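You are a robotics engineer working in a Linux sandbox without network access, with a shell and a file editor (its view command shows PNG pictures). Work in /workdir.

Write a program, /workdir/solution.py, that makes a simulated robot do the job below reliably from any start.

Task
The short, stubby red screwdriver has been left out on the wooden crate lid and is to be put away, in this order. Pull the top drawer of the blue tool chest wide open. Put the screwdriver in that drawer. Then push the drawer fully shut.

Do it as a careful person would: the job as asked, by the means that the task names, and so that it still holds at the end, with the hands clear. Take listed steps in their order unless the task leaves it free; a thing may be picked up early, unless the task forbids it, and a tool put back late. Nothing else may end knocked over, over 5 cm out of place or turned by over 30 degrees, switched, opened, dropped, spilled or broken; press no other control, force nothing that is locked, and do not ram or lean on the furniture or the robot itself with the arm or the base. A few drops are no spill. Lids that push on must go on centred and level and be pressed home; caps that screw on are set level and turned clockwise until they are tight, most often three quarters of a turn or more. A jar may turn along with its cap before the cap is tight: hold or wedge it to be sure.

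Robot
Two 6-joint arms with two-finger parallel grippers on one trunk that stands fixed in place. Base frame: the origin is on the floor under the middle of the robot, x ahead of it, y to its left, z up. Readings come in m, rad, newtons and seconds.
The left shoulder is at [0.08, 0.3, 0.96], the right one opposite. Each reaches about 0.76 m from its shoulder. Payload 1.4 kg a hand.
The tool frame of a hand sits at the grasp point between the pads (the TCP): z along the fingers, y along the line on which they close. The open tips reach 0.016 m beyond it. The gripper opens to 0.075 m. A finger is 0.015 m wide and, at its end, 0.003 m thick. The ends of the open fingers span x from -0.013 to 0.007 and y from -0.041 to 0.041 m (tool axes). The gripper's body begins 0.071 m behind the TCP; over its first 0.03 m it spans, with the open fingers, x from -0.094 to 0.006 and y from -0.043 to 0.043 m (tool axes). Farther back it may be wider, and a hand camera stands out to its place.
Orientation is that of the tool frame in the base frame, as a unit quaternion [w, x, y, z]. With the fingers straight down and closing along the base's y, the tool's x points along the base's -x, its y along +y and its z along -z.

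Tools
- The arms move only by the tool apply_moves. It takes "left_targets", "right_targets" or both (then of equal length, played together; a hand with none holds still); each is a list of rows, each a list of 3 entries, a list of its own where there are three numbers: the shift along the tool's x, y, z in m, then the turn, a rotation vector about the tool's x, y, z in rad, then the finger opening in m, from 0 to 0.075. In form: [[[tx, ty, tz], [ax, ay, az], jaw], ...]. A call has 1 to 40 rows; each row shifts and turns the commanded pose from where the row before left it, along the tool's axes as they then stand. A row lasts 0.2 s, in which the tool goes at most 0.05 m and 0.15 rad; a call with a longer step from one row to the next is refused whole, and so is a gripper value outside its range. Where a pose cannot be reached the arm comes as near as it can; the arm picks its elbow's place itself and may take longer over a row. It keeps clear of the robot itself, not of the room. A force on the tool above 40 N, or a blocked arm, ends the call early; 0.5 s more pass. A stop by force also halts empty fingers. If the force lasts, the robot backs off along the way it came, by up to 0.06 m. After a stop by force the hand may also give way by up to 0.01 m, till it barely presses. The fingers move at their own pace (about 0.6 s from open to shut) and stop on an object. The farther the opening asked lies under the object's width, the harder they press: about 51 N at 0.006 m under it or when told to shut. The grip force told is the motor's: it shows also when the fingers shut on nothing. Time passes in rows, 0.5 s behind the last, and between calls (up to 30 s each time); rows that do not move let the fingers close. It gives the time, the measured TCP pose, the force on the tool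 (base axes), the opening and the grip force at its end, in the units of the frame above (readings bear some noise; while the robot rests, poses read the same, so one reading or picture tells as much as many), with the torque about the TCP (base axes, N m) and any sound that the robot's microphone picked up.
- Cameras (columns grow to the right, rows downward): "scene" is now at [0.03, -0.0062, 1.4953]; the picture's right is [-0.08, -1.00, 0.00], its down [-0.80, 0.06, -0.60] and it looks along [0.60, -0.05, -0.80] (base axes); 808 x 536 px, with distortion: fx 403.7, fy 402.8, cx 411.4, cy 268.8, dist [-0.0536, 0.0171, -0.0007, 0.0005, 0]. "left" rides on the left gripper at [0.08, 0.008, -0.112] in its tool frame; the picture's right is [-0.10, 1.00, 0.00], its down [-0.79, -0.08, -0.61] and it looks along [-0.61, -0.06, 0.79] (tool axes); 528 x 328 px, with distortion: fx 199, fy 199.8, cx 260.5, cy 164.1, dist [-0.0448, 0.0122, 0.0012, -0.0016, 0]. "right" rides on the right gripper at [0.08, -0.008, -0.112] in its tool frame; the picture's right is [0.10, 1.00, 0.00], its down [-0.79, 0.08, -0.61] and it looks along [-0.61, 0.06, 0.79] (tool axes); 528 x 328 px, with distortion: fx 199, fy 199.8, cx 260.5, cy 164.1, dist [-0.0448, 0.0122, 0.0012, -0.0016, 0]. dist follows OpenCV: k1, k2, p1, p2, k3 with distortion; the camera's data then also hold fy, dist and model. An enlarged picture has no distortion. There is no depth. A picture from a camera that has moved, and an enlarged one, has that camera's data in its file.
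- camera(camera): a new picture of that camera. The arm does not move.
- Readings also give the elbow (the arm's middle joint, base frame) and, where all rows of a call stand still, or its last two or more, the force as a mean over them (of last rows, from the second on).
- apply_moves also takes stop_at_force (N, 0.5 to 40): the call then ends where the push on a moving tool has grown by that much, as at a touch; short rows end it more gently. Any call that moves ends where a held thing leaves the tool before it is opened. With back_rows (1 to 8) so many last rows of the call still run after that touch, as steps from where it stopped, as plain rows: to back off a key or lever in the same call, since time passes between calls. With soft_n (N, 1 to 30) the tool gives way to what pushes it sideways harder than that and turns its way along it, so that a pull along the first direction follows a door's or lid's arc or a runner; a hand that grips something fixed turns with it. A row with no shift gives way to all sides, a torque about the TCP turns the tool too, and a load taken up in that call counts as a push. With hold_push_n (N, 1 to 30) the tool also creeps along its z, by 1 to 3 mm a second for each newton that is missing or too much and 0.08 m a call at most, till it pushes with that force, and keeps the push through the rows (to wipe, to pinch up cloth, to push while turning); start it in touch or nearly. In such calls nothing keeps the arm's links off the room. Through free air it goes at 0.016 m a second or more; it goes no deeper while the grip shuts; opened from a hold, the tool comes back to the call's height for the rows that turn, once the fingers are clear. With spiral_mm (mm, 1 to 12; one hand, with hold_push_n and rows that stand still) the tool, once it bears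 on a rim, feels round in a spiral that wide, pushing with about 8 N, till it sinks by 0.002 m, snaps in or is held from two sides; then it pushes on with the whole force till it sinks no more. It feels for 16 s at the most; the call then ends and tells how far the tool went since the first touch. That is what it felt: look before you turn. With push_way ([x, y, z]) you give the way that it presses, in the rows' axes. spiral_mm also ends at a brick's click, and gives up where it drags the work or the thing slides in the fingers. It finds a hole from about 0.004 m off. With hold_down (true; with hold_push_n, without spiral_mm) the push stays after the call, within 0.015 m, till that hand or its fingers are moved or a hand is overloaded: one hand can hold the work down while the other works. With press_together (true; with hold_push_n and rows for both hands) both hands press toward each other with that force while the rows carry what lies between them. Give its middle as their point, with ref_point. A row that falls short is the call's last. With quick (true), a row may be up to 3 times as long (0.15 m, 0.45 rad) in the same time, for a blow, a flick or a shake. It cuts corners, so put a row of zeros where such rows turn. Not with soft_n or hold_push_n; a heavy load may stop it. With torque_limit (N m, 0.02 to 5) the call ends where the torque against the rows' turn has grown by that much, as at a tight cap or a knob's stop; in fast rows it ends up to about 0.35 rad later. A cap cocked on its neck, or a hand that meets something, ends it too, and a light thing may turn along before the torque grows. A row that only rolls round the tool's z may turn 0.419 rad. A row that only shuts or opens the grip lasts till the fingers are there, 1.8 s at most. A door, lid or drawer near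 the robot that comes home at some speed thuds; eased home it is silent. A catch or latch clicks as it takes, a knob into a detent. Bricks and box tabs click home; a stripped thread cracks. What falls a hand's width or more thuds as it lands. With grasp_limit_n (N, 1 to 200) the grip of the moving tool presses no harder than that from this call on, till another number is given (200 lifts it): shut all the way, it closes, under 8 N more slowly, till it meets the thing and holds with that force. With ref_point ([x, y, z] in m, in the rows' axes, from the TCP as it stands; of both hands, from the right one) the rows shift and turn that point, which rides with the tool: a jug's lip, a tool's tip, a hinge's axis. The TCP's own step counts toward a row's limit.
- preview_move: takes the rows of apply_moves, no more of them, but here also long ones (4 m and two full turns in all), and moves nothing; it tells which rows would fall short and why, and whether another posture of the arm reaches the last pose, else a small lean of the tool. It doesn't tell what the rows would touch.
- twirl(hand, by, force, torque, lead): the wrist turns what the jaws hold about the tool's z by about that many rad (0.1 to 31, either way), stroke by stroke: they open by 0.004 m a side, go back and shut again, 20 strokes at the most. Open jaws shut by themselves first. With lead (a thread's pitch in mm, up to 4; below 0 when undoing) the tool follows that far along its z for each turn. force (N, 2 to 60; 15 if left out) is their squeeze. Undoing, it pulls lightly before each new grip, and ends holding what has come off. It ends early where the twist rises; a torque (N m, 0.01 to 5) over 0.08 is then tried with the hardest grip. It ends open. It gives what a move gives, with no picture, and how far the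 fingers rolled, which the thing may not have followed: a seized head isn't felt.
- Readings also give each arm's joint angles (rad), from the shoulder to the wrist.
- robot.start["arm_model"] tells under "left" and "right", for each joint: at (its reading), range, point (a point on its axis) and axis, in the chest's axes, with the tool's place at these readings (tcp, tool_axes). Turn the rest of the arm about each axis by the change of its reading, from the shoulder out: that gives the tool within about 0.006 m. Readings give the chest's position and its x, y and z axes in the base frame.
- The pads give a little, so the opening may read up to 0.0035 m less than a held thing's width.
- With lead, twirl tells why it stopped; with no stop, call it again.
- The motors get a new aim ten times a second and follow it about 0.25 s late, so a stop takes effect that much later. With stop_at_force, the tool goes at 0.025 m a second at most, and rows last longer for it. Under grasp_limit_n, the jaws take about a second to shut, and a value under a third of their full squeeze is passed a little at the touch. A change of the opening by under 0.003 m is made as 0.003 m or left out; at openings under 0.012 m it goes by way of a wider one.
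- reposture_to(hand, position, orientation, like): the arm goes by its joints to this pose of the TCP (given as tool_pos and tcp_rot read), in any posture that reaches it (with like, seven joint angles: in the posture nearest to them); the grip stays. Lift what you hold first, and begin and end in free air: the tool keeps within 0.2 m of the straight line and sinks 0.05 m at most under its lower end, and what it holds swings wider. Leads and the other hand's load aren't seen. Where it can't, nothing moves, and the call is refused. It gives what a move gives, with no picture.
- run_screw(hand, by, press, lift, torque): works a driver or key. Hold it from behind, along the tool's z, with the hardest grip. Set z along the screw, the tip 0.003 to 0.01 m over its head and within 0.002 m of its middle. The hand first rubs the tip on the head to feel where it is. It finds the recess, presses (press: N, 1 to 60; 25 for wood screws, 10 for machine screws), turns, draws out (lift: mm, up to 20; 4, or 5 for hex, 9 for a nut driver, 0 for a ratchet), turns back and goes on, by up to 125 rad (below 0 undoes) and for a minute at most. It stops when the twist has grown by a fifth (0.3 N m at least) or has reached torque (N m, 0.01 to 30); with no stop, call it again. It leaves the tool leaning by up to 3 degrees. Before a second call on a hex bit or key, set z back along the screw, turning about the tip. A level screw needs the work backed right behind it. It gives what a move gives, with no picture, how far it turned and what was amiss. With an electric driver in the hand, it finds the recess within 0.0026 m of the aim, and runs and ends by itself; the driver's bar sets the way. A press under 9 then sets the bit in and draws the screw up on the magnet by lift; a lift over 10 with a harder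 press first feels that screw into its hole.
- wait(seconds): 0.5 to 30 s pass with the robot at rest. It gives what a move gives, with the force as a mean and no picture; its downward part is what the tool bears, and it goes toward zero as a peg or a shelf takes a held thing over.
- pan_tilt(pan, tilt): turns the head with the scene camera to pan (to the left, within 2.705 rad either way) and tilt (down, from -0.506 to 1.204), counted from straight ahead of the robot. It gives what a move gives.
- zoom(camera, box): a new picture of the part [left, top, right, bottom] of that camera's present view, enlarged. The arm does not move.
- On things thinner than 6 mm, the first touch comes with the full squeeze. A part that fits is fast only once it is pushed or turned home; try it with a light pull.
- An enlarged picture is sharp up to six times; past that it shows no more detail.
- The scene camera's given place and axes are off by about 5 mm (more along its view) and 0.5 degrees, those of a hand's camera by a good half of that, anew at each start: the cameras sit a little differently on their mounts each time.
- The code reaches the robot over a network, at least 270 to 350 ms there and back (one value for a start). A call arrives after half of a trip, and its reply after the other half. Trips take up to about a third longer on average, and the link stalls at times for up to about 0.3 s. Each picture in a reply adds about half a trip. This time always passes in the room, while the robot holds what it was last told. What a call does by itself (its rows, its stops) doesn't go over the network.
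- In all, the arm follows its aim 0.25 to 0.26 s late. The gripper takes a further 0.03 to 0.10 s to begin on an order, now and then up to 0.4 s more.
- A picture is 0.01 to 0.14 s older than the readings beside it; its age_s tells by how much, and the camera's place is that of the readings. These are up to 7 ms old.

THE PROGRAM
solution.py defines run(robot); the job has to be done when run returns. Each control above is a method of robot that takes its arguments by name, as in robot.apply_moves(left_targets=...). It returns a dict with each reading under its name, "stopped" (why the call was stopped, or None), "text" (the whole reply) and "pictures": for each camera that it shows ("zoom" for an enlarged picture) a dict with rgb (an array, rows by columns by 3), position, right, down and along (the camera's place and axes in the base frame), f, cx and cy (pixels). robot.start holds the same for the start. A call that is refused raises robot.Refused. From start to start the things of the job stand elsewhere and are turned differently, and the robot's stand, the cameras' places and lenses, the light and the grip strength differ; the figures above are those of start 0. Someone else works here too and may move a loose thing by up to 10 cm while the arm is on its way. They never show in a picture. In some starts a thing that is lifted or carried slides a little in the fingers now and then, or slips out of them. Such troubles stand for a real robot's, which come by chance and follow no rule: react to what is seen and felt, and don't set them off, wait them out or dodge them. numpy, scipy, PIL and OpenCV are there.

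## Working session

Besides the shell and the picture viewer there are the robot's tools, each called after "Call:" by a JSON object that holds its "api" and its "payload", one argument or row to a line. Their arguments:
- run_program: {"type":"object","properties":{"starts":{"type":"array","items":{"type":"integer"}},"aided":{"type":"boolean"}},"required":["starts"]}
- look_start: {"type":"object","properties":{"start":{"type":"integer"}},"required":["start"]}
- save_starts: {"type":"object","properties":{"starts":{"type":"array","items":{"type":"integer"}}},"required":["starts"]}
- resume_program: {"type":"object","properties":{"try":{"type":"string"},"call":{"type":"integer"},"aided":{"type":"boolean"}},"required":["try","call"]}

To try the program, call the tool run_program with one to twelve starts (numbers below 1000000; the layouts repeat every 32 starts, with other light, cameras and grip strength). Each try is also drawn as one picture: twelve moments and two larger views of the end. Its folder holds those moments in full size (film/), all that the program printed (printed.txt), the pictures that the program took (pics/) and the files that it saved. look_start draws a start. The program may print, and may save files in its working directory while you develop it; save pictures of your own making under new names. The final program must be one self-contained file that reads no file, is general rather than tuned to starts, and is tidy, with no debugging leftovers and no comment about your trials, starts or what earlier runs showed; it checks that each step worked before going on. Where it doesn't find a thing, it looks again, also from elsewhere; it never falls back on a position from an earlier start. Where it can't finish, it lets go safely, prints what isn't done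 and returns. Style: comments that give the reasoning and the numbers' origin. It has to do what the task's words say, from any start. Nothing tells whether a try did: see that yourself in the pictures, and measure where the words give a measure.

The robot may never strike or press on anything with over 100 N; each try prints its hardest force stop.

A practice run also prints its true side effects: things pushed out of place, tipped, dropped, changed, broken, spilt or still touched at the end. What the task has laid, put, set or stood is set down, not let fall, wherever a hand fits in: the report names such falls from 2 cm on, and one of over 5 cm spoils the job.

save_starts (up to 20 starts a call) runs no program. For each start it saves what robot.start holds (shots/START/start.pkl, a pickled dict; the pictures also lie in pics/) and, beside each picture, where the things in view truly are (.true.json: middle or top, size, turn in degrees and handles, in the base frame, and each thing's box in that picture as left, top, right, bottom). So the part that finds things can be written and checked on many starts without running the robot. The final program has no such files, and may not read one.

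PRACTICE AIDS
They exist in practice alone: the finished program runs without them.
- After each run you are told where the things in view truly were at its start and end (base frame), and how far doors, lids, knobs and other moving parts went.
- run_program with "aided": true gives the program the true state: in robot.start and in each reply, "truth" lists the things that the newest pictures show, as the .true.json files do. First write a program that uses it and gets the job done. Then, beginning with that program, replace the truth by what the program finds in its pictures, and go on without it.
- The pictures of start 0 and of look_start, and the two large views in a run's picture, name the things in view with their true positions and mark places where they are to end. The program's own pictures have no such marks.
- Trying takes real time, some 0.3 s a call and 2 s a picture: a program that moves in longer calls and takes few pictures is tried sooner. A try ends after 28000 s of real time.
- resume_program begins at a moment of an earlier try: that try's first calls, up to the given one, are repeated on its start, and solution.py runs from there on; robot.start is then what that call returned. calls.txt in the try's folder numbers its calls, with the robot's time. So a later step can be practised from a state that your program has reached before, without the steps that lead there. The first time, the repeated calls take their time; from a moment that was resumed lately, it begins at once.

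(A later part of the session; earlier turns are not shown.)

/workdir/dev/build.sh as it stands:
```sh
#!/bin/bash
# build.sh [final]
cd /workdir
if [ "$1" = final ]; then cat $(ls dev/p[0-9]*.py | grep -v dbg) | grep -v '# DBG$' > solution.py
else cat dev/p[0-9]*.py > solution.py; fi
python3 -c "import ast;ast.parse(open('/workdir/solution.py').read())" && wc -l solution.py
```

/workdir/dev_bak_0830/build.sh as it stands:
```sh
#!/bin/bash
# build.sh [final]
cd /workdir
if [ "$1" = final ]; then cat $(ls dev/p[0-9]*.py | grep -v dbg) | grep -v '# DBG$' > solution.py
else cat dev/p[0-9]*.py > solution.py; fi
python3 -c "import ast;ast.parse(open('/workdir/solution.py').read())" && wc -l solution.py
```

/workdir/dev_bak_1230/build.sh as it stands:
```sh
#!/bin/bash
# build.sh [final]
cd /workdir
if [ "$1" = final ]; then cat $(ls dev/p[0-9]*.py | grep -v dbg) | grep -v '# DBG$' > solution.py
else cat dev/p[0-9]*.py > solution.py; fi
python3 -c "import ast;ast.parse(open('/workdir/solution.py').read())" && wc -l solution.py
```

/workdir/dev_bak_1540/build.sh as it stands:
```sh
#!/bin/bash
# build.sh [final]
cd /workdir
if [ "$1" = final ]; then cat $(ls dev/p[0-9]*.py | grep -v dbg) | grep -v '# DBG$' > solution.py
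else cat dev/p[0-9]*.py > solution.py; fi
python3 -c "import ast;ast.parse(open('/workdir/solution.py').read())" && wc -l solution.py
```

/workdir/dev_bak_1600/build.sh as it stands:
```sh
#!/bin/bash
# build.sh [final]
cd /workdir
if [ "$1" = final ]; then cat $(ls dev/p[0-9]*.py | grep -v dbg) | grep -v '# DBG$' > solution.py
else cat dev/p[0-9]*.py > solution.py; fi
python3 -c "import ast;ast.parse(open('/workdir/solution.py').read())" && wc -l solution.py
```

Call:
{"api": "resume_program", "payload": {
  "try": "034_start400",
  "call": 96
}}

```text
start 400: the program ran to its end; ended at 164 s after 0 calls; force stops 1, the hardest at 40 N; side effects: stubby screwdriver is still touched; tool chest drawer6 is still touched; picture: runs/036_start400/film.png
truly, at the start (base frame, m): top tool chest drawer middle [0.961, -0.36, 0.872], slid to 0.0 (shut 0.0, open 0.375); stubby screwdriver middle [0.747, 0.319, 0.816], turned -162.0 degrees; adjustable spanner middle [0.685, 0.61, 0.808], turned -65.0 degrees
truly, at the end (base frame, m): top tool chest drawer middle [0.586, -0.36, 0.872], slid to 0.375 (shut 0.0, open 0.375); top tool chest drawer inside top [0.676, -0.36, 0.852], turned -90.0 degrees; nut driver middle [0.885, -0.362, 0.975], turned -91.0 degrees; second tool chest drawer middle [0.961, -0.36, 0.779], slid to 0.0 (shut 0.0, open 0.375)
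truly, parts that move: top tool chest drawer slides from 0 (shut) to 375 (open) mm: 0 at the start, 0 to 375 on the way, 375 at the end; second tool chest drawer slides from 0 (shut) to 375 (open) mm: 0 at the start, 0 to 0 on the way, 0 at the end; third tool chest drawer slides from 0 (shut) to 375 (open) mm: 0 at the start, 0 to 0 on the way, 0 at the end; fourth tool chest drawer slides from 0 (shut) to 375 (open) mm: 0 at the start, 0 to 0 on the way, 0 at the end; bronze bush slides from 0 (shut) to 12 (open) mm: 0 at the start, 0 to 0 on the way, 0 at the end; press button slides from 0 (shut) to 6 (open) mm: -0 at the start, -0 to -0 on the way, -0 at the end; press ram slides from 0 (shut) to 60 (open) mm: -0 at the start, -0 to -0 on the way, -0 at the end; pressure knob turns from 0 (shut) to 270 (open) degrees: 0 at the start, 0 to 0 on the way, 0 at the end
None
t: 164.2
left_tool_pos: [0.5866, -0.1362, 0.899]
left_tcp_rot: [0.42, 0.789, 0.441, 0.074]
left_force: [0.6, 0.5, 2.5]
left_moment: [0.1, 0.11, -0.04]
left_finger_gap: 0.0336
left_finger_force: 47.3
left_joint angles: [0.723, 1.066, 0.0, 0.84, 0.36, 1.445, -1.339]
left_elbow: [0.248, 0.1341, 1.0871]
right_tool_pos: [0.4247, -0.433, 0.9241]
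right_tcp_rot: [0.422, -0.548, 0.554, -0.463]
right_force: [0.7, -2.1, 0.7]
right_moment: [-0.3, -1.34, 0.13]
right_finger_gap: 0.0286
right_finger_force: 56.3
right_joint angles: [-0.375, 0.227, 0.0, 2.882, -1.309, 1.255, -1.684]
right_elbow: [0.1341, -0.3289, 1.2171]
left joints allow a turn about the tool's z of: [0.698, -0.698]
chest position: [0.0002, -0.0001, 0.96]
chest axes: [[1.0, 0.0, 0.0], [0.0, 1.0, 0.0001], [0.0, -0.0001, 1.0]]
head pan, tilt: [0.55, 0.848]
stops so far: 1, the hardest at 40 N
```

Call:
{"api": "resume_program", "payload": {
  "try": "035_start411",
  "call": 59
}}

```text
start 411: the program ran to its end; ended at 99 s after 0 calls; force stops 1, the hardest at 40 N; side effects: stubby screwdriver is still touched; tool chest drawer6 is still touched; picture: runs/037_start411/film.png
truly, at the start (base frame, m): top tool chest drawer middle [0.961, -0.26, 0.872], slid to 0.0 (shut 0.0, open 0.375); stubby screwdriver middle [0.703, 0.421, 0.816], turned 83.0 degrees
truly, at the end (base frame, m): top tool chest drawer middle [0.586, -0.26, 0.872], slid to 0.375 (shut 0.0, open 0.375); top tool chest drawer inside top [0.676, -0.26, 0.852], turned -90.0 degrees
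truly, parts that move: top tool chest drawer slides from 0 (shut) to 375 (open) mm: 0 at the start, 0 to 375 on the way, 375 at the end; second tool chest drawer slides from 0 (shut) to 375 (open) mm: 0 at the start, 0 to 0 on the way, 0 at the end; third tool chest drawer slides from 0 (shut) to 375 (open) mm: 0 at the start, 0 to 0 on the way, 0 at the end; fourth tool chest drawer slides from 0 (shut) to 375 (open) mm: 0 at the start, 0 to 0 on the way, 0 at the end; bronze bush slides from 0 (shut) to 12 (open) mm: 0 at the start, 0 to 0 on the way, 0 at the end; press button slides from 0 (shut) to 6 (open) mm: -0 at the start, -0 to -0 on the way, -0 at the end; press ram slides from 0 (shut) to 60 (open) mm: -0 at the start, -0 to -0 on the way, -0 at the end
None
t: 98.7
left_tool_pos: [0.5359, 0.033, 1.0082]
left_tcp_rot: [0.269, 0.63, 0.719, 0.118]
left_force: [2.4, -1.8, -0.4]
left_moment: [-0.05, 0.0, 0.05]
left_finger_gap: 0.0355
left_finger_force: 58.1
left_joint angles: [0.625, 0.733, 0.0, 0.826, 1.011, 1.747, -0.864]
left_elbow: [0.219, 0.185, 1.156]
right_tool_pos: [0.4258, -0.2539, 0.921]
right_tcp_rot: [0.448, -0.546, 0.55, -0.446]
right_force: [-0.1, 0.0, -0.8]
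right_moment: [-0.23, -1.22, 0.05]
right_finger_gap: 0.0282
right_finger_force: 58.2
right_joint angles: [0.417, 0.26, 0.0, 2.875, -1.342, 1.979, -1.478]
right_elbow: [0.14, -0.264, 1.215]
left joints allow a turn about the tool's z of: [1.047, -2.967]
chest position: [0.0001, -0.0001, 0.96]
chest axes: [[1.0, 0.0, -0.0001], [0.0, 1.0, 0.0], [0.0001, 0.0, 1.0]]
head pan, tilt: [0.55, 0.85]
stops so far: 1, the hardest at 40 N
```

Call:
{"api": "resume_program", "payload": {
  "try": "033_start390",
  "call": 71
}}

```text
start 390: the program ran to its end; ended at 119 s after 0 calls; force stops 0; side effects: stubby screwdriver is still touched; tool chest drawer6 is still touched; picture: runs/038_start390/film.png
truly, at the start (base frame, m): top tool chest drawer middle [0.961, -0.36, 0.872], slid to 0.0 (shut 0.0, open 0.375); adjustable spanner middle [0.64, 0.647, 0.808], turned -65.0 degrees; steel parts dish middle [0.78, 0.517, 0.821], turned -90.0 degrees
truly, at the end (base frame, m): top tool chest drawer middle [0.586, -0.36, 0.872], slid to 0.375 (shut 0.0, open 0.375); top tool chest drawer inside top [0.676, -0.36, 0.852], turned -90.0 degrees
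truly, parts that move: top tool chest drawer slides from 0 (shut) to 375 (open) mm: 0 at the start, 0 to 375 on the way, 375 at the end; second tool chest drawer slides from 0 (shut) to 375 (open) mm: 0 at the start, 0 to 0 on the way, 0 at the end; third tool chest drawer slides from 0 (shut) to 375 (open) mm: 0 at the start, 0 to 0 on the way, 0 at the end; fourth tool chest drawer slides from 0 (shut) to 375 (open) mm: 0 at the start, 0 to 0 on the way, 0 at the end; bronze bush slides from 0 (shut) to 12 (open) mm: 0 at the start, 0 to 0 on the way, 0 at the end; press button slides from 0 (shut) to 6 (open) mm: -0 at the start, -0 to -0 on the way, -0 at the end; press ram slides from 0 (shut) to 60 (open) mm: -0 at the start, -0 to -0 on the way, -0 at the end
None
t: 119.1
left_tool_pos: [0.5923, 0.0627, 0.992]
left_tcp_rot: [0.387, 0.523, 0.757, 0.056]
left_force: [6.0, -3.4, 1.4]
left_moment: [0.01, 0.09, 0.05]
left_finger_gap: 0.0348
left_finger_force: 54.5
left_joint angles: [0.473, 0.651, 0.0, 1.112, 0.576, 1.581, -0.74]
left_elbow: [0.22, 0.218, 1.1701]
right_tool_pos: [0.4318, -0.444, 0.8986]
right_tcp_rot: [0.466, -0.532, 0.559, -0.433]
right_force: [14.9, -1.7, 0.2]
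right_moment: [0.55, -0.97, -0.23]
right_finger_gap: 0.0263
right_finger_force: 54.1
right_joint angles: [-0.456, 0.438, 0.0, 2.833, -1.487, 1.112, -1.604]
right_elbow: [0.1781, -0.358, 1.1989]
left joints allow a turn about the tool's z of: [1.222, -2.793]
chest position: [0.0003, -0.0001, 0.96]
chest axes: [[1.0, 0.0, -0.0005], [0.0, 1.0, 0.0002], [0.0005, -0.0002, 1.0]]
head pan, tilt: [0.548, 0.848]
```

```bash
cd /workdir; cat > solution.py <<'E'
def run(robot):
    print(robot.start.get("stopped"))
    for line in robot.start["text"].splitlines():
        if not any(k in line for k in ("chest", "elbow", "head", "tcp_rot", "allow")):
            print(line)
E
awk '{printf "%s:%s:%s  ", $1,$2,substr($4,1,3)}' runs/033_start390/calls.txt | fold -w 200 | head -3
```

```text
1:4.8:app  2:8.8:app  3:10.4:pan  4:10.7:cam  5:12.1:zoo  6:14.4:app  7:21.1:app  8:21.6:cam  9:23.7:app  10:25.1:app  11:26.2:app  12:27.3:app  13:28.4:app  14:29.5:app  15:30.6:app  16:31.7:app  17:
32.7:app  18:33.9:app  19:35.0:app  20:36.2:app  21:37.3:app  22:38.4:app  23:39.6:app  24:40.7:app  25:42.0:app  26:43.1:app  27:44.4:app  28:45.7:app  29:46.9:app  30:49.0:app  31:54.3:app  32:55.9:
app  33:57.1:app  34:58.2:app  35:59.3:app  36:60.4:app  37:61.5:app  38:62.6:app  39:63.8:app  40:64.8:app  41:66.0:app  42:67.1:app  43:68.3:app  44:69.4:app  45:71.0:app  46:72.9:pan  47:73.3:cam  
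```

Call:
{"api": "resume_program", "payload": {
  "try": "035_start411",
  "call": 22
}}

```text
start 411: the program ran to its end; ended at 37 s after 0 calls; force stops 0; side effects: none; picture: runs/039_start411/film.png
truly, at the start (base frame, m): top tool chest drawer middle [0.961, -0.26, 0.872], slid to 0.0 (shut 0.0, open 0.375); stubby screwdriver middle [0.703, 0.421, 0.816], turned 83.0 degrees
truly, at the end (base frame, m): top tool chest drawer middle [0.961, -0.26, 0.872], slid to 0.0 (shut 0.0, open 0.375); stubby screwdriver middle [0.703, 0.421, 0.816], turned 83.0 degrees; nut driver middle [0.885, -0.262, 0.975], turned -91.0 degrees; second tool chest drawer middle [0.961, -0.26, 0.779], slid to 0.0 (shut 0.0, open 0.375); spirit level middle [1.018, -0.338, 0.986], turned -93.0 degrees; third tool chest drawer middle [0.961, -0.26, 0.685], slid to 0.0 (shut 0.0, open 0.375); 13 mm ratchet socket middle [0.913, -0.51, 0.974], turned -83.0 degrees; tape measure middle [1.138, -0.184, 0.993], turned -97.0 degrees; fourth tool chest drawer middle [0.961, -0.26, 0.592], slid to 0.0 (shut 0.0, open 0.375); brass hex plug middle [1.17, -0.294, 1.149], turned -90.0 degrees; ratchet middle [1.246, -0.274, 0.976], turned -86.0 degrees
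truly, parts that move: top tool chest drawer slides from 0 (shut) to 375 (open) mm: 0 at the start, 0 to 0 on the way, 0 at the end; second tool chest drawer slides from 0 (shut) to 375 (open) mm: 0 at the start, 0 to 0 on the way, 0 at the end; third tool chest drawer slides from 0 (shut) to 375 (open) mm: 0 at the start, 0 to 0 on the way, 0 at the end; fourth tool chest drawer slides from 0 (shut) to 375 (open) mm: 0 at the start, 0 to 0 on the way, 0 at the end
stopped in row 1 (right hand): the force on the tool changed by as much as was asked; the commanded pose now lies on the row's line, as far along as the tool got
t: 36.8
left_tool_pos: [0.2288, 0.5959, 0.9485]
left_force: [0.7, -0.7, 0.1]
left_moment: [-0.01, 0.02, -0.01]
left_finger_gap: 0.0749
left_finger_force: 0.0
left_joint angles: [-1.056, -0.229, 0.0, 2.304, 0.29, 1.562, -0.009]
right_tool_pos: [0.805, -0.2555, 0.9257]
right_force: [2.2, 1.1, -0.6]
right_moment: [-0.03, 0.08, -0.02]
right_finger_gap: 0.0602
right_finger_force: 0.1
right_joint angles: [0.152, 1.274, 0.0, 0.78, -0.272, 1.728, -1.531]
stopped in row 1 (right hand): the force on the tool changed by as much as was asked; the commanded pose now lies on the row's line, as far along as the tool got
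```

Call:
{"api": "resume_program", "payload": {
  "try": "034_start400",
  "call": 22
}}

```text
start 400: the program ran to its end; ended at 37 s after 0 calls; force stops 1, the hardest at 40 N; side effects: none; picture: runs/040_start400/film.png
truly, at the start (base frame, m): top tool chest drawer middle [0.961, -0.36, 0.872], slid to 0.0 (shut 0.0, open 0.375); stubby screwdriver middle [0.747, 0.319, 0.816], turned -162.0 degrees; adjustable spanner middle [0.685, 0.61, 0.808], turned -65.0 degrees
truly, at the end (base frame, m): top tool chest drawer middle [0.961, -0.36, 0.872], slid to 0.0 (shut 0.0, open 0.375); stubby screwdriver middle [0.747, 0.319, 0.816], turned -162.0 degrees; nut driver middle [0.885, -0.362, 0.975], turned -91.0 degrees; 13 mm ratchet socket middle [0.913, -0.61, 0.974], turned -83.0 degrees; spirit level middle [1.018, -0.438, 0.986], turned -93.0 degrees; second tool chest drawer middle [0.961, -0.36, 0.779], slid to 0.0 (shut 0.0, open 0.375); third tool chest drawer middle [0.961, -0.36, 0.685], slid to 0.0 (shut 0.0, open 0.375); tape measure middle [1.138, -0.284, 0.993], turned -97.0 degrees; fourth tool chest drawer middle [0.961, -0.36, 0.592], slid to 0.0 (shut 0.0, open 0.375); steel hex plug middle [1.17, -0.519, 1.149], turned -90.0 degrees; ratchet middle [1.246, -0.374, 0.976], turned -86.0 degrees
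truly, parts that move: top tool chest drawer slides from 0 (shut) to 375 (open) mm: 0 at the start, 0 to 0 on the way, 0 at the end; second tool chest drawer slides from 0 (shut) to 375 (open) mm: 0 at the start, 0 to 0 on the way, 0 at the end; third tool chest drawer slides from 0 (shut) to 375 (open) mm: 0 at the start, 0 to 0 on the way, 0 at the end; fourth tool chest drawer slides from 0 (shut) to 375 (open) mm: 0 at the start, 0 to 0 on the way, 0 at the end
stopped in row 1 (right hand): the force on the tool changed by as much as was asked; the commanded pose now lies on the row's line, as far along as the tool got
t: 37.2
left_tool_pos: [0.2295, 0.5924, 0.9481]
left_force: [0.4, 1.3, -0.2]
left_moment: [-0.02, 0.05, -0.03]
left_finger_gap: 0.075
left_finger_force: 0.2
left_joint angles: [-1.045, -0.239, 0.0, 2.314, 0.288, 1.571, -0.002]
right_tool_pos: [0.8054, -0.4323, 0.9348]
right_force: [-1.2, -1.2, 1.3]
right_moment: [0.04, -0.12, 0.14]
right_finger_gap: 0.0599
right_finger_force: 0.1
right_joint angles: [-0.145, 1.262, 0.0, 0.78, -0.271, 1.447, -1.595]
stops so far: 1, the hardest at 40 N
stopped in row 1 (right hand): the force on the tool changed by as much as was asked; the commanded pose now lies on the row's line, as far along as the tool got
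```

Call:
{"api": "resume_program", "payload": {
  "try": "033_start390",
  "call": 88
}}

```text
start 390: the program ran to its end; ended at 157 s after 0 calls; force stops 1, the hardest at 40 N; side effects: tool chest drawer6 is still touched; picture: runs/041_start390/film.png
truly, at the start (base frame, m): top tool chest drawer middle [0.961, -0.36, 0.872], slid to 0.0 (shut 0.0, open 0.375); adjustable spanner middle [0.64, 0.647, 0.808], turned -65.0 degrees; steel parts dish middle [0.78, 0.517, 0.821], turned -90.0 degrees
truly, at the end (base frame, m): top tool chest drawer middle [0.911, -0.36, 0.872], slid to 0.0498 (shut 0.0, open 0.375); stubby screwdriver middle [0.933, -0.16, 0.868], turned -140.0 degrees; nut driver middle [0.885, -0.362, 0.975], turned -91.0 degrees; second tool chest drawer middle [0.961, -0.36, 0.779], slid to 0.0 (shut 0.0, open 0.375); spirit level middle [1.018, -0.438, 0.986], turned -93.0 degrees; third tool chest drawer middle [0.961, -0.36, 0.685], slid to 0.0 (shut 0.0, open 0.375); rag middle [0.399, 0.77, 0.829], its own corners [[0.413, 0.778, 0.818], [0.494, 0.711, 0.821], [0.348, 0.677, 0.855], [0.314, 0.828, 0.821]], 50% lying open; adjustable spanner middle [0.64, 0.647, 0.808], turned -65.0 degrees; fourth tool chest drawer middle [0.961, -0.36, 0.592], slid to 0.0 (shut 0.0, open 0.375); tape measure middle [1.138, -0.284, 0.993], turned -97.0 degrees; steel parts dish middle [0.78, 0.517, 0.821], turned -90.0 degrees
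truly, parts that move: top tool chest drawer slides from 0 (shut) to 375 (open) mm: 0 at the start, 0 to 375 on the way, 49.8 at the end; bronze bush slides from 0 (shut) to 12 (open) mm: 0 at the start, 0 to 0 on the way, 0 at the end; second tool chest drawer slides from 0 (shut) to 375 (open) mm: 0 at the start, 0 to 0 on the way, 0 at the end; third tool chest drawer slides from 0 (shut) to 375 (open) mm: 0 at the start, 0 to 0 on the way, 0 at the end; fourth tool chest drawer slides from 0 (shut) to 375 (open) mm: 0 at the start, 0 to 0 on the way, 0 at the end
None
t: 157.0
left_tool_pos: [0.356, 0.4668, 0.9673]
left_force: [2.9, 0.1, 1.0]
left_moment: [0.02, 0.05, 0.0]
left_finger_gap: 0.0455
left_finger_force: 0.1
left_joint angles: [-0.494, -0.246, 0.0, 2.241, 0.374, 1.602, -0.035]
right_tool_pos: [0.7605, -0.4435, 0.9019]
right_force: [-11.4, 3.0, 0.2]
right_moment: [-0.22, -1.18, 0.07]
right_finger_gap: 0.0263
right_finger_force: 54.1
right_joint angles: [-0.188, 1.11, 0.0, 1.234, -0.583, 1.368, -1.55]
stops so far: 1, the hardest at 40 N
```

Call:
{"api": "resume_program", "payload": {
  "try": "034_start400",
  "call": 7
}}

```text
start 400: the program ran to its end; ended at 21 s after 0 calls; force stops 0; side effects: none; picture: runs/042_start400/film.png
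truly, at the start (base frame, m): top tool chest drawer middle [0.961, -0.36, 0.872], slid to 0.0 (shut 0.0, open 0.375); stubby screwdriver middle [0.747, 0.319, 0.816], turned -162.0 degrees; adjustable spanner middle [0.685, 0.61, 0.808], turned -65.0 degrees
truly, at the end (base frame, m): top tool chest drawer middle [0.961, -0.36, 0.872], slid to 0.0 (shut 0.0, open 0.375); stubby screwdriver middle [0.747, 0.319, 0.816], turned -162.0 degrees; nut driver middle [0.885, -0.362, 0.975], turned -91.0 degrees; 13 mm ratchet socket middle [0.913, -0.61, 0.974], turned -83.0 degrees; second tool chest drawer middle [0.961, -0.36, 0.779], slid to 0.0 (shut 0.0, open 0.375); spirit level middle [1.018, -0.438, 0.986], turned -93.0 degrees; third tool chest drawer middle [0.961, -0.36, 0.685], slid to 0.0 (shut 0.0, open 0.375); fourth tool chest drawer middle [0.961, -0.36, 0.592], slid to 0.0 (shut 0.0, open 0.375); tape measure middle [1.138, -0.284, 0.993], turned -97.0 degrees
truly, parts that move: top tool chest drawer slides from 0 (shut) to 375 (open) mm: 0 at the start, 0 to 0 on the way, 0 at the end; second tool chest drawer slides from 0 (shut) to 375 (open) mm: 0 at the start, 0 to 0 on the way, 0 at the end; third tool chest drawer slides from 0 (shut) to 375 (open) mm: 0 at the start, 0 to 0 on the way, 0 at the end; fourth tool chest drawer slides from 0 (shut) to 375 (open) mm: 0 at the start, 0 to 0 on the way, 0 at the end
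None
t: 20.5
left_tool_pos: [0.2295, 0.5928, 0.9485]
left_force: [1.4, 3.2, 0.3]
left_moment: [-0.06, 0.08, -0.06]
left_finger_gap: 0.075
left_finger_force: 0.2
left_joint angles: [-1.045, -0.237, 0.0, 2.314, 0.288, 1.571, -0.002]
right_tool_pos: [0.7181, -0.4257, 0.9169]
right_force: [-6.1, 0.2, 2.6]
right_moment: [0.06, 0.1, -0.03]
right_finger_gap: 0.0601
right_finger_force: 0.1
right_joint angles: [-0.157, 0.915, 0.0, 1.541, -0.663, 1.435, -1.593]
```

Call:
{"api": "resume_program", "payload": {
  "try": "034_start400",
  "call": 21
}}

```text
start 400: the program ran to its end; ended at 36 s after 0 calls; force stops 1, the hardest at 40 N; side effects: none; picture: runs/043_start400/film.png
truly, at the start (base frame, m): top tool chest drawer middle [0.961, -0.36, 0.872], slid to 0.0 (shut 0.0, open 0.375); stubby screwdriver middle [0.747, 0.319, 0.816], turned -162.0 degrees; adjustable spanner middle [0.685, 0.61, 0.808], turned -65.0 degrees
truly, at the end (base frame, m): top tool chest drawer middle [0.961, -0.36, 0.872], slid to 0.0 (shut 0.0, open 0.375); stubby screwdriver middle [0.747, 0.319, 0.816], turned -162.0 degrees; nut driver middle [0.885, -0.362, 0.975], turned -91.0 degrees; 13 mm ratchet socket middle [0.913, -0.61, 0.974], turned -83.0 degrees; spirit level middle [1.018, -0.438, 0.986], turned -93.0 degrees; second tool chest drawer middle [0.961, -0.36, 0.779], slid to 0.0 (shut 0.0, open 0.375); rag middle [0.399, 0.77, 0.829], its own corners [[0.413, 0.778, 0.818], [0.494, 0.711, 0.821], [0.348, 0.677, 0.855], [0.314, 0.828, 0.821]], 50% lying open; third tool chest drawer middle [0.961, -0.36, 0.685], slid to 0.0 (shut 0.0, open 0.375); tape measure middle [1.138, -0.284, 0.993], turned -97.0 degrees; fourth tool chest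 drawer middle [0.961, -0.36, 0.592], slid to 0.0 (shut 0.0, open 0.375); steel hex plug middle [1.17, -0.519, 1.149], turned -90.0 degrees; ratchet middle [1.246, -0.374, 0.976], turned -86.0 degrees
truly, parts that move: top tool chest drawer slides from 0 (shut) to 375 (open) mm: 0 at the start, 0 to 0 on the way, 0 at the end; second tool chest drawer slides from 0 (shut) to 375 (open) mm: 0 at the start, 0 to 0 on the way, 0 at the end; third tool chest drawer slides from 0 (shut) to 375 (open) mm: 0 at the start, 0 to 0 on the way, 0 at the end; fourth tool chest drawer slides from 0 (shut) to 375 (open) mm: 0 at the start, 0 to 0 on the way, 0 at the end
stopped in row 1 (right hand): the force on the tool passed its limit at 40 N (the readings are from after the stop); the commanded pose is now the measured one
t: 35.9
left_tool_pos: [0.2294, 0.5925, 0.9481]
left_force: [0.3, 1.0, -0.4]
left_moment: [-0.01, 0.05, -0.02]
left_finger_gap: 0.075
left_finger_force: 0.2
left_joint angles: [-1.045, -0.239, 0.0, 2.314, 0.288, 1.571, -0.002]
right_tool_pos: [0.8054, -0.4321, 0.9349]
right_force: [0.3, -1.3, 0.8]
right_moment: [0.01, -0.12, 0.08]
right_finger_gap: 0.0599
right_finger_force: 0.1
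right_joint angles: [-0.145, 1.262, 0.0, 0.784, -0.279, 1.447, -1.595]
stops so far: 1, the hardest at 40 N
stopped in row 1 (right hand): the force on the tool passed its limit at 40 N (the readings are from after the stop); the commanded pose is now the measured one
```

Call:
{"api": "resume_program", "payload": {
  "try": "035_start411",
  "call": 54
}}

```text
start 411: the program ran to its end; ended at 82 s after 0 calls; force stops 0; side effects: tool chest drawer6 is still touched; picture: runs/044_start411/film.png
truly, at the start (base frame, m): top tool chest drawer middle [0.961, -0.26, 0.872], slid to 0.0 (shut 0.0, open 0.375); stubby screwdriver middle [0.703, 0.421, 0.816], turned 83.0 degrees
truly, at the end (base frame, m): top tool chest drawer middle [0.586, -0.26, 0.872], slid to 0.375 (shut 0.0, open 0.375); stubby screwdriver middle [0.703, 0.421, 0.816], turned 83.0 degrees; top tool chest drawer inside top [0.676, -0.26, 0.852], turned -90.0 degrees; bronze bush middle [0.85, 0.4, 0.832], slid to 0.0 (shut 0.0, open 0.012); rod gland middle [0.85, 0.4, 0.815], turned -90.0 degrees; steel parts dish middle [0.814, 0.58, 0.821], turned -90.0 degrees; adjustable spanner middle [0.674, 0.71, 0.808], turned -65.0 degrees; press button middle [0.977, 0.545, 0.869], slid to -0.0 (shut 0.0, open 0.006); pressure switch middle [0.854, 0.7, 0.83], turned -90.0 degrees; press ram middle [1.0, 0.4, 1.016], slid to -0.0 (shut 0.0, open 0.06); brass blanking cap middle [0.985, 0.67, 0.868], turned -90.0 degrees
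truly, parts that move: top tool chest drawer slides from 0 (shut) to 375 (open) mm: 0 at the start, 0 to 375 on the way, 375 at the end; second tool chest drawer slides from 0 (shut) to 375 (open) mm: 0 at the start, 0 to 0 on the way, 0 at the end; third tool chest drawer slides from 0 (shut) to 375 (open) mm: 0 at the start, 0 to 0 on the way, 0 at the end; fourth tool chest drawer slides from 0 (shut) to 375 (open) mm: 0 at the start, 0 to 0 on the way, 0 at the end; bronze bush slides from 0 (shut) to 12 (open) mm: 0 at the start, 0 to 0 on the way, 0 at the end; press button slides from 0 (shut) to 6 (open) mm: -0 at the start, -0 to -0 on the way, -0 at the end; press ram slides from 0 (shut) to 60 (open) mm: -0 at the start, -0 to -0 on the way, -0 at the end
None
t: 81.9
left_tool_pos: [0.6954, 0.3949, 0.8412]
left_force: [4.5, -0.5, 7.3]
left_moment: [-0.04, 0.45, 0.08]
left_finger_gap: 0.0611
left_finger_force: 0.5
left_joint angles: [-0.171, 1.168, 0.0, 0.693, 0.682, 1.733, 1.283]
right_tool_pos: [0.4255, -0.2535, 0.9214]
right_force: [10.7, -0.1, -6.8]
right_moment: [-0.39, -1.94, -0.18]
right_finger_gap: 0.0282
right_finger_force: 58.2
right_joint angles: [0.419, 0.257, 0.0, 2.875, -1.34, 1.981, -1.477]
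```

Call:
{"api": "resume_program", "payload": {
  "try": "033_start390",
  "call": 85
}}

```text
start 390: the program ran to its end; ended at 142 s after 0 calls; force stops 1, the hardest at 40 N; side effects: tool chest drawer6 is still touched; picture: runs/045_start390/film.png
truly, at the start (base frame, m): top tool chest drawer middle [0.961, -0.36, 0.872], slid to 0.0 (shut 0.0, open 0.375); adjustable spanner middle [0.64, 0.647, 0.808], turned -65.0 degrees; steel parts dish middle [0.78, 0.517, 0.821], turned -90.0 degrees
truly, at the end (base frame, m): top tool chest drawer middle [0.586, -0.36, 0.872], slid to 0.375 (shut 0.0, open 0.375); stubby screwdriver middle [0.608, -0.16, 0.868], turned -140.0 degrees; top tool chest drawer inside top [0.676, -0.36, 0.852], turned -90.0 degrees; nut driver middle [0.885, -0.362, 0.975], turned -91.0 degrees
truly, parts that move: top tool chest drawer slides from 0 (shut) to 375 (open) mm: 0 at the start, 0 to 375 on the way, 375 at the end; bronze bush slides from 0 (shut) to 12 (open) mm: 0 at the start, 0 to 0 on the way, 0 at the end; second tool chest drawer slides from 0 (shut) to 375 (open) mm: 0 at the start, 0 to 0 on the way, 0 at the end
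stopped in row 10 (left hand): the force on the tool passed its limit at 40 N (the readings are from after the stop); the commanded pose is now the measured one
t: 142.1
left_tool_pos: [0.5935, -0.1312, 0.9279]
left_force: [-0.1, -0.4, -0.5]
left_moment: [-0.09, -0.05, 0.01]
left_finger_gap: 0.0455
left_finger_force: 0.1
left_joint angles: [0.752, 0.97, 0.0, 1.042, 0.133, 1.607, -1.518]
right_tool_pos: [0.4341, -0.4442, 0.8993]
right_force: [2.8, 0.4, 0.2]
right_moment: [-0.02, -0.99, -0.06]
right_finger_gap: 0.0263
right_finger_force: 54.1
right_joint angles: [-0.454, 0.44, 0.0, 2.824, -1.484, 1.11, -1.597]
stops so far: 1, the hardest at 40 N
stopped in row 10 (left hand): the force on the tool passed its limit at 40 N (the readings are from after the stop); the commanded pose is now the measured one
```

Call:
{"api": "resume_program", "payload": {
  "try": "035_start411",
  "call": 56
}}

```text
start 411: the program ran to its end; ended at 85 s after 0 calls; force stops 1, the hardest at 40 N; side effects: stubby screwdriver is still touched; tool chest drawer6 is still touched; picture: runs/046_start411/film.png
truly, at the start (base frame, m): top tool chest drawer middle [0.961, -0.26, 0.872], slid to 0.0 (shut 0.0, open 0.375); stubby screwdriver middle [0.703, 0.421, 0.816], turned 83.0 degrees
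truly, at the end (base frame, m): top tool chest drawer middle [0.586, -0.26, 0.872], slid to 0.375 (shut 0.0, open 0.375); stubby screwdriver middle [0.667, 0.416, 0.849], turned 81.0 degrees; top tool chest drawer inside top [0.676, -0.26, 0.852], turned -90.0 degrees; bronze bush middle [0.85, 0.4, 0.832], slid to 0.0 (shut 0.0, open 0.012); rod gland middle [0.85, 0.4, 0.815], turned -90.0 degrees; steel parts dish middle [0.814, 0.58, 0.821], turned -90.0 degrees; adjustable spanner middle [0.674, 0.71, 0.808], turned -65.0 degrees; press button middle [0.977, 0.545, 0.869], slid to -0.0 (shut 0.0, open 0.006); pressure switch middle [0.854, 0.7, 0.83], turned -90.0 degrees; press ram middle [1.0, 0.4, 1.016], slid to -0.0 (shut 0.0, open 0.06); brass blanking cap middle [0.985, 0.67, 0.868], turned -90.0 degrees
truly, parts that move: top tool chest drawer slides from 0 (shut) to 375 (open) mm: 0 at the start, 0 to 375 on the way, 375 at the end; bronze bush slides from 0 (shut) to 12 (open) mm: 0 at the start, 0 to 0 on the way, 0 at the end; press button slides from 0 (shut) to 6 (open) mm: -0 at the start, -0 to -0 on the way, -0 at the end; press ram slides from 0 (shut) to 60 (open) mm: -0 at the start, -0 to -0 on the way, -0 at the end
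None
t: 85.2
left_tool_pos: [0.6597, 0.388, 0.8714]
left_force: [14.7, 1.3, -0.8]
left_moment: [-0.05, 0.11, 0.0]
left_finger_gap: 0.0355
left_finger_force: 58.1
left_joint angles: [-0.169, 0.948, 0.0, 0.977, 0.649, 1.735, 1.281]
right_tool_pos: [0.4259, -0.2539, 0.921]
right_force: [-0.1, -0.2, -0.8]
right_moment: [-0.24, -1.06, 0.16]
right_finger_gap: 0.0285
right_finger_force: 58.2
right_joint angles: [0.417, 0.258, 0.0, 2.875, -1.342, 1.977, -1.477]
stops so far: 1, the hardest at 40 N
```

```bash
cd /workdir; dev/build.sh final; md5sum solution.py solution_final_1600.py; python3 -c "
import random
random.seed(5)
l=list(range(32)); random.shuffle(l)
print([32*random.randrange(100,31000)+k for k in l])"
```

```text
1222 solution.py
4848392bcd907973e59ef20e2ebcba64  solution.py
4848392bcd907973e59ef20e2ebcba64  solution_final_1600.py
[170532, 802124, 839064, 78626, 148732, 651146, 650642, 469659, 136053, 141865, 5075, 916936, 8774, 222833, 814381, 229135, 177117, 917987, 177765, 306529, 332071, 211758, 568608, 921887, 713972, 659326, 217946, 193686, 989881, 727371, 209655, 940368]
```

Call:
{"api": "run_program", "payload": {
  "starts": [170532,802124,839064,78626,148732,651146,650642,469659,136053,141865,5075]
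}}

```text
start 170532: the program ran to its end; ended at 176 s after 98 calls; force stops 0; side effects: none; picture: runs/047_start170532/film.png
truly, at the start (base frame, m): top tool chest drawer middle [0.961, -0.36, 0.872], slid to 0.0 (shut 0.0, open 0.375); stubby screwdriver middle [0.699, 0.373, 0.816], turned -106.0 degrees; adjustable spanner middle [0.64, 0.65, 0.808], turned -65.0 degrees; steel parts dish middle [0.78, 0.52, 0.821], turned -90.0 degrees
truly, at the end (base frame, m): top tool chest drawer middle [0.961, -0.36, 0.872], slid to 0.0001 (shut 0.0, open 0.375); stubby screwdriver middle [0.961, -0.154, 0.869], turned -110.0 degrees; adjustable spanner middle [0.64, 0.65, 0.808], turned -65.0 degrees; steel parts dish middle [0.78, 0.52, 0.821], turned -90.0 degrees
truly, parts that move: top tool chest drawer slides from 0 (shut) to 375 (open) mm: 0 at the start, 0 to 375 on the way, 0.1 at the end; second tool chest drawer slides from 0 (shut) to 375 (open) mm: 0 at the start, 0 to 0 on the way, 0 at the end; third tool chest drawer slides from 0 (shut) to 375 (open) mm: 0 at the start, 0 to 0 on the way, 0 at the end; fourth tool chest drawer slides from 0 (shut) to 375 (open) mm: 0 at the start, 0 to 0 on the way, 0 at the end; bronze bush slides from 0 (shut) to 12 (open) mm: 0 at the start, 0 to 0 on the way, 0 at the end; press button slides from 0 (shut) to 6 (open) mm: -0 at the start, -0 to -0 on the way, -0 at the end; press ram slides from 0 (shut) to 60 (open) mm: -0 at the start, -0 to -0 on the way, -0 at the end; pressure knob turns from 0 (shut) to 270 (open) degrees: 0 at the start, 0 to 0 on the way, 0 at the end
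The screwdriver is in the top drawer, and the drawer is shut.

start 802124: the program ran to its end; ended at 166 s after 96 calls; force stops 1, the hardest at 40 N; side effects: none; picture: runs/047_start802124/film.png
truly, at the start (base frame, m): top tool chest drawer middle [0.961, -0.36, 0.872], slid to 0.0 (shut 0.0, open 0.375); stubby screwdriver middle [0.662, 0.379, 0.816], turned 71.0 degrees; adjustable spanner middle [0.683, 0.61, 0.808], turned -65.0 degrees
truly, at the end (base frame, m): top tool chest drawer middle [0.961, -0.36, 0.872], slid to 0.0 (shut 0.0, open 0.375); stubby screwdriver middle [0.952, -0.143, 0.869], turned -89.0 degrees; adjustable spanner middle [0.683, 0.61, 0.808], turned -65.0 degrees
truly, parts that move: top tool chest drawer slides from 0 (shut) to 375 (open) mm: 0 at the start, 0 to 375 on the way, 0 at the end; second tool chest drawer slides from 0 (shut) to 375 (open) mm: 0 at the start, 0 to 0 on the way, 0 at the end; third tool chest drawer slides from 0 (shut) to 375 (open) mm: 0 at the start, 0 to 0 on the way, 0 at the end; fourth tool chest drawer slides from 0 (shut) to 375 (open) mm: 0 at the start, 0 to 0 on the way, 0 at the end; bronze bush slides from 0 (shut) to 12 (open) mm: 0 at the start, 0 to 0 on the way, 0 at the end; press button slides from 0 (shut) to 6 (open) mm: -0 at the start, -0 to -0 on the way, -0 at the end; press ram slides from 0 (shut) to 60 (open) mm: -0 at the start, -0 to -0 on the way, -0 at the end
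The screwdriver is in the top drawer, and the drawer is shut.

start 839064: the program ran to its end; ended at 161 s after 87 calls; force stops 0; side effects: none; picture: runs/047_start839064/film.png
truly, at the start (base frame, m): top tool chest drawer middle [0.911, -0.21, 0.872], slid to 0.0 (shut 0.0, open 0.375); stubby screwdriver middle [0.564, 0.506, 0.816], turned 105.0 degrees; bronze bush middle [0.8, 0.45, 0.832], slid to 0.0 (shut 0.0, open 0.012); rod gland middle [0.8, 0.45, 0.815], turned -90.0 degrees
truly, at the end (base frame, m): top tool chest drawer middle [0.911, -0.21, 0.872], slid to 0.0001 (shut 0.0, open 0.375); stubby screwdriver middle [0.905, 0.014, 0.868], turned -95.0 degrees; nut driver middle [0.835, -0.212, 0.975], turned -91.0 degrees; adjustable spanner middle [0.656, 0.76, 0.808], turned -65.0 degrees
truly, parts that move: top tool chest drawer slides from 0 (shut) to 375 (open) mm: 0 at the start, 0 to 375 on the way, 0.1 at the end; bronze bush slides from 0 (shut) to 12 (open) mm: 0 at the start, 0 to 0 on the way, 0 at the end; second tool chest drawer slides from 0 (shut) to 375 (open) mm: 0 at the start, 0 to 0 on the way, 0 at the end; third tool chest drawer slides from 0 (shut) to 375 (open) mm: 0 at the start, 0 to 0 on the way, 0 at the end; fourth tool chest drawer slides from 0 (shut) to 375 (open) mm: 0 at the start, 0 to 0 on the way, 0 at the end; press button slides from 0 (shut) to 6 (open) mm: -0 at the start, -0 to -0 on the way, -0 at the end; press ram slides from 0 (shut) to 60 (open) mm: -0 at the start, -0 to -0 on the way, -0 at the end
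The screwdriver is in the top drawer, and the drawer is shut.

start 78626: the program ran to its end; ended at 160 s after 93 calls; force stops 0; side effects: none; picture: runs/047_start78626/film.png
truly, at the start (base frame, m): top tool chest drawer middle [0.961, -0.26, 0.872], slid to 0.0 (shut 0.0, open 0.375); stubby screwdriver middle [0.685, 0.384, 0.816], turned -96.0 degrees
truly, at the end (base frame, m): top tool chest drawer middle [0.961, -0.26, 0.872], slid to 0.0001 (shut 0.0, open 0.375); stubby screwdriver middle [0.98, -0.039, 0.869], turned -108.0 degrees
truly, parts that move: top tool chest drawer slides from 0 (shut) to 375 (open) mm: 0 at the start, 0 to 375 on the way, 0.1 at the end; second tool chest drawer slides from 0 (shut) to 375 (open) mm: 0 at the start, 0 to 0 on the way, 0 at the end; third tool chest drawer slides from 0 (shut) to 375 (open) mm: 0 at the start, 0 to 0 on the way, 0 at the end; fourth tool chest drawer slides from 0 (shut) to 375 (open) mm: 0 at the start, 0 to 0 on the way, 0 at the end; bronze bush slides from 0 (shut) to 12 (open) mm: 0 at the start, 0 to 0 on the way, 0 at the end; press button slides from 0 (shut) to 6 (open) mm: -0 at the start, -0 to -0 on the way, -0 at the end; press ram slides from 0 (shut) to 60 (open) mm: -0 at the start, -0 to -0 on the way, -0 at the end
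The screwdriver is in the top drawer, and the drawer is shut.

start 148732: the program ran to its end; ended at 226 s after 130 calls; force stops 0; side effects: none; picture: runs/047_start148732/film.png
truly, at the start (base frame, m): top tool chest drawer middle [0.961, -0.26, 0.872], slid to 0.0 (shut 0.0, open 0.375)
truly, at the end (base frame, m): top tool chest drawer middle [0.961, -0.26, 0.872], slid to 0.0004 (shut 0.0, open 0.375); stubby screwdriver middle [0.962, -0.049, 0.868], turned -91.0 degrees
truly, parts that move: top tool chest drawer slides from 0 (shut) to 375 (open) mm: 0 at the start, 0 to 375 on the way, 0.4 at the end; second tool chest drawer slides from 0 (shut) to 375 (open) mm: 0 at the start, 0 to 0 on the way, 0 at the end; third tool chest drawer slides from 0 (shut) to 375 (open) mm: 0 at the start, 0 to 0 on the way, 0 at the end; fourth tool chest drawer slides from 0 (shut) to 375 (open) mm: 0 at the start, 0 to 0 on the way, 0 at the end; bronze bush slides from 0 (shut) to 12 (open) mm: 0 at the start, 0 to 0 on the way, 0 at the end; press button slides from 0 (shut) to 6 (open) mm: -0 at the start, -0 to -0 on the way, -0 at the end; press ram slides from 0 (shut) to 60 (open) mm: -0 at the start, -0 to -0 on the way, -0 at the end
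The screwdriver is in the top drawer, and the drawer is shut.

start 651146: the program ran to its end; ended at 182 s after 102 calls; force stops 0; side effects: none; picture: runs/047_start651146/film.png
truly, at the start (base frame, m): top tool chest drawer middle [0.961, -0.26, 0.872], slid to 0.0 (shut 0.0, open 0.375); stubby screwdriver middle [0.642, 0.374, 0.816], turned -66.0 degrees
truly, at the end (base frame, m): top tool chest drawer middle [0.961, -0.26, 0.872], slid to 0.0001 (shut 0.0, open 0.375); stubby screwdriver middle [0.972, -0.057, 0.869], turned -103.0 degrees; adjustable spanner middle [0.671, 0.71, 0.808], turned -65.0 degrees
truly, parts that move: top tool chest drawer slides from 0 (shut) to 375 (open) mm: 0 at the start, 0 to 375 on the way, 0.1 at the end; second tool chest drawer slides from 0 (shut) to 375 (open) mm: 0 at the start, 0 to 0 on the way, 0 at the end; third tool chest drawer slides from 0 (shut) to 375 (open) mm: 0 at the start, 0 to 0 on the way, 0 at the end; fourth tool chest drawer slides from 0 (shut) to 375 (open) mm: 0 at the start, 0 to 0 on the way, 0 at the end; bronze bush slides from 0 (shut) to 12 (open) mm: 0 at the start, 0 to 0 on the way, 0 at the end; press button slides from 0 (shut) to 6 (open) mm: -0 at the start, -0 to -0 on the way, -0 at the end; press ram slides from 0 (shut) to 60 (open) mm: -0 at the start, -0 to -0 on the way, -0 at the end
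The screwdriver is in the top drawer, and the drawer is shut.

start 650642: the program ran to its end; ended at 181 s after 97 calls; force stops 0; side effects: none; picture: runs/047_start650642/film.png
truly, at the start (base frame, m): top tool chest drawer middle [0.961, -0.26, 0.872], slid to 0.0 (shut 0.0, open 0.375); adjustable spanner middle [0.64, 0.676, 0.808], turned -65.0 degrees
truly, at the end (base frame, m): top tool chest drawer middle [0.961, -0.26, 0.872], slid to 0.0001 (shut 0.0, open 0.375); stubby screwdriver middle [0.956, -0.025, 0.868], turned -63.0 degrees; adjustable spanner middle [0.64, 0.676, 0.808], turned -65.0 degrees; steel parts dish middle [0.78, 0.546, 0.821], turned -90.0 degrees
truly, parts that move: top tool chest drawer slides from 0 (shut) to 375 (open) mm: 0 at the start, 0 to 375 on the way, 0.1 at the end; second tool chest drawer slides from 0 (shut) to 375 (open) mm: 0 at the start, 0 to 0 on the way, 0 at the end; third tool chest drawer slides from 0 (shut) to 375 (open) mm: 0 at the start, 0 to 0 on the way, 0 at the end; fourth tool chest drawer slides from 0 (shut) to 375 (open) mm: 0 at the start, 0 to 0 on the way, 0 at the end; bronze bush slides from 0 (shut) to 12 (open) mm: 0 at the start, 0 to 0 on the way, 0 at the end; press button slides from 0 (shut) to 6 (open) mm: -0 at the start, -0 to -0 on the way, -0 at the end; press ram slides from 0 (shut) to 60 (open) mm: -0 at the start, -0 to -0 on the way, -0 at the end
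The screwdriver is in the top drawer, and the drawer is shut.

start 469659: the program ran to its end; ended at 148 s after 84 calls; force stops 0; side effects: none; picture: runs/047_start469659/film.png
truly, at the start (base frame, m): top tool chest drawer middle [0.961, -0.26, 0.872], slid to 0.0 (shut 0.0, open 0.375); stubby screwdriver middle [0.703, 0.421, 0.816], turned 83.0 degrees
truly, at the end (base frame, m): top tool chest drawer middle [0.961, -0.26, 0.872], slid to 0.0001 (shut 0.0, open 0.375); stubby screwdriver middle [1.035, -0.033, 0.869], turned 55.0 degrees; adjustable spanner middle [0.674, 0.71, 0.808], turned -65.0 degrees
truly, parts that move: top tool chest drawer slides from 0 (shut) to 375 (open) mm: 0 at the start, 0 to 375 on the way, 0.1 at the end; second tool chest drawer slides from 0 (shut) to 375 (open) mm: 0 at the start, 0 to 0 on the way, 0 at the end; third tool chest drawer slides from 0 (shut) to 375 (open) mm: 0 at the start, 0 to 0 on the way, 0 at the end; fourth tool chest drawer slides from 0 (shut) to 375 (open) mm: 0 at the start, 0 to 0 on the way, 0 at the end; bronze bush slides from 0 (shut) to 12 (open) mm: 0 at the start, 0 to 0 on the way, 0 at the end; press button slides from 0 (shut) to 6 (open) mm: -0 at the start, -0 to -0 on the way, -0 at the end; press ram slides from 0 (shut) to 60 (open) mm: -0 at the start, -0 to -0 on the way, -0 at the end
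The screwdriver is in the top drawer, and the drawer is shut.

start 136053: the program ran to its end; ended at 159 s after 97 calls; force stops 0; side effects: none; picture: runs/047_start136053/film.png
truly, at the start (base frame, m): top tool chest drawer middle [0.961, -0.21, 0.872], slid to 0.0 (shut 0.0, open 0.375); stubby screwdriver middle [0.688, 0.38, 0.816], turned -38.0 degrees
truly, at the end (base frame, m): top tool chest drawer middle [0.961, -0.21, 0.872], slid to 0.0001 (shut 0.0, open 0.375); stubby screwdriver middle [0.985, 0.025, 0.869], turned -55.0 degrees
truly, parts that move: top tool chest drawer slides from 0 (shut) to 375 (open) mm: 0 at the start, 0 to 375 on the way, 0.1 at the end; second tool chest drawer slides from 0 (shut) to 375 (open) mm: 0 at the start, 0 to 0 on the way, 0 at the end; third tool chest drawer slides from 0 (shut) to 375 (open) mm: 0 at the start, 0 to 0 on the way, 0 at the end; fourth tool chest drawer slides from 0 (shut) to 375 (open) mm: 0 at the start, 0 to 0 on the way, 0 at the end; bronze bush slides from 0 (shut) to 12 (open) mm: 0 at the start, 0 to 0 on the way, 0 at the end; press button slides from 0 (shut) to 6 (open) mm: -0 at the start, -0 to -0 on the way, -0 at the end; press ram slides from 0 (shut) to 60 (open) mm: -0 at the start, -0 to -0 on the way, -0 at the end
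The screwdriver is in the top drawer, and the drawer is shut.

start 141865: the program ran to its end; ended at 241 s after 117 calls; force stops 0; side effects: none; picture: runs/047_start141865/film.png
truly, at the start (base frame, m): top tool chest drawer middle [0.961, -0.21, 0.872], slid to 0.0 (shut 0.0, open 0.375)
truly, at the end (base frame, m): top tool chest drawer middle [0.586, -0.21, 0.872], slid to 0.375 (shut 0.0, open 0.375); stubby screwdriver middle [0.637, 0.501, 0.816], turned 153.0 degrees; top tool chest drawer inside top [0.676, -0.21, 0.852], turned -90.0 degrees
truly, parts that move: top tool chest drawer slides from 0 (shut) to 375 (open) mm: 0 at the start, 0 to 375 on the way, 375 at the end; second tool chest drawer slides from 0 (shut) to 375 (open) mm: 0 at the start, 0 to 0 on the way, 0 at the end; third tool chest drawer slides from 0 (shut) to 375 (open) mm: 0 at the start, 0 to 0 on the way, 0 at the end; fourth tool chest drawer slides from 0 (shut) to 375 (open) mm: 0 at the start, 0 to 0 on the way, 0 at the end; bronze bush slides from 0 (shut) to 12 (open) mm: 0 at the start, 0 to 0 on the way, 0 at the end; press button slides from 0 (shut) to 6 (open) mm: -0 at the start, -0 to -0 on the way, -0 at the end; press ram slides from 0 (shut) to 60 (open) mm: -0 at the start, -0 to -0 on the way, -0 at the end
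Not done: put the screwdriver in, shut the drawer (the screwdriver could not be set down in the drawer).

start 5075: the program ran to its end; ended at 164 s after 91 calls; force stops 0; side effects: none; picture: runs/047_start5075/film.png
truly, at the start (base frame, m): top tool chest drawer middle [0.961, -0.21, 0.872], slid to 0.0 (shut 0.0, open 0.375); stubby screwdriver middle [0.69, 0.412, 0.816], turned 44.0 degrees
truly, at the end (base frame, m): top tool chest drawer middle [0.961, -0.21, 0.872], slid to 0.0001 (shut 0.0, open 0.375); stubby screwdriver middle [0.944, -0.146, 0.868], turned -69.0 degrees
truly, parts that move: top tool chest drawer slides from 0 (shut) to 375 (open) mm: 0 at the start, 0 to 375 on the way, 0.1 at the end; second tool chest drawer slides from 0 (shut) to 375 (open) mm: 0 at the start, 0 to 0 on the way, 0 at the end; third tool chest drawer slides from 0 (shut) to 375 (open) mm: 0 at the start, 0 to 0 on the way, 0 at the end; fourth tool chest drawer slides from 0 (shut) to 375 (open) mm: 0 at the start, 0 to 0 on the way, 0 at the end; bronze bush slides from 0 (shut) to 12 (open) mm: 0 at the start, 0 to 0 on the way, 0 at the end; press ram slides from 0 (shut) to 60 (open) mm: -0 at the start, -0 to -0 on the way, -0 at the end; press button slides from 0 (shut) to 6 (open) mm: -0 at the start, -0 to -0 on the way, -0 at the end
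The screwdriver is in the top drawer, and the drawer is shut.
```

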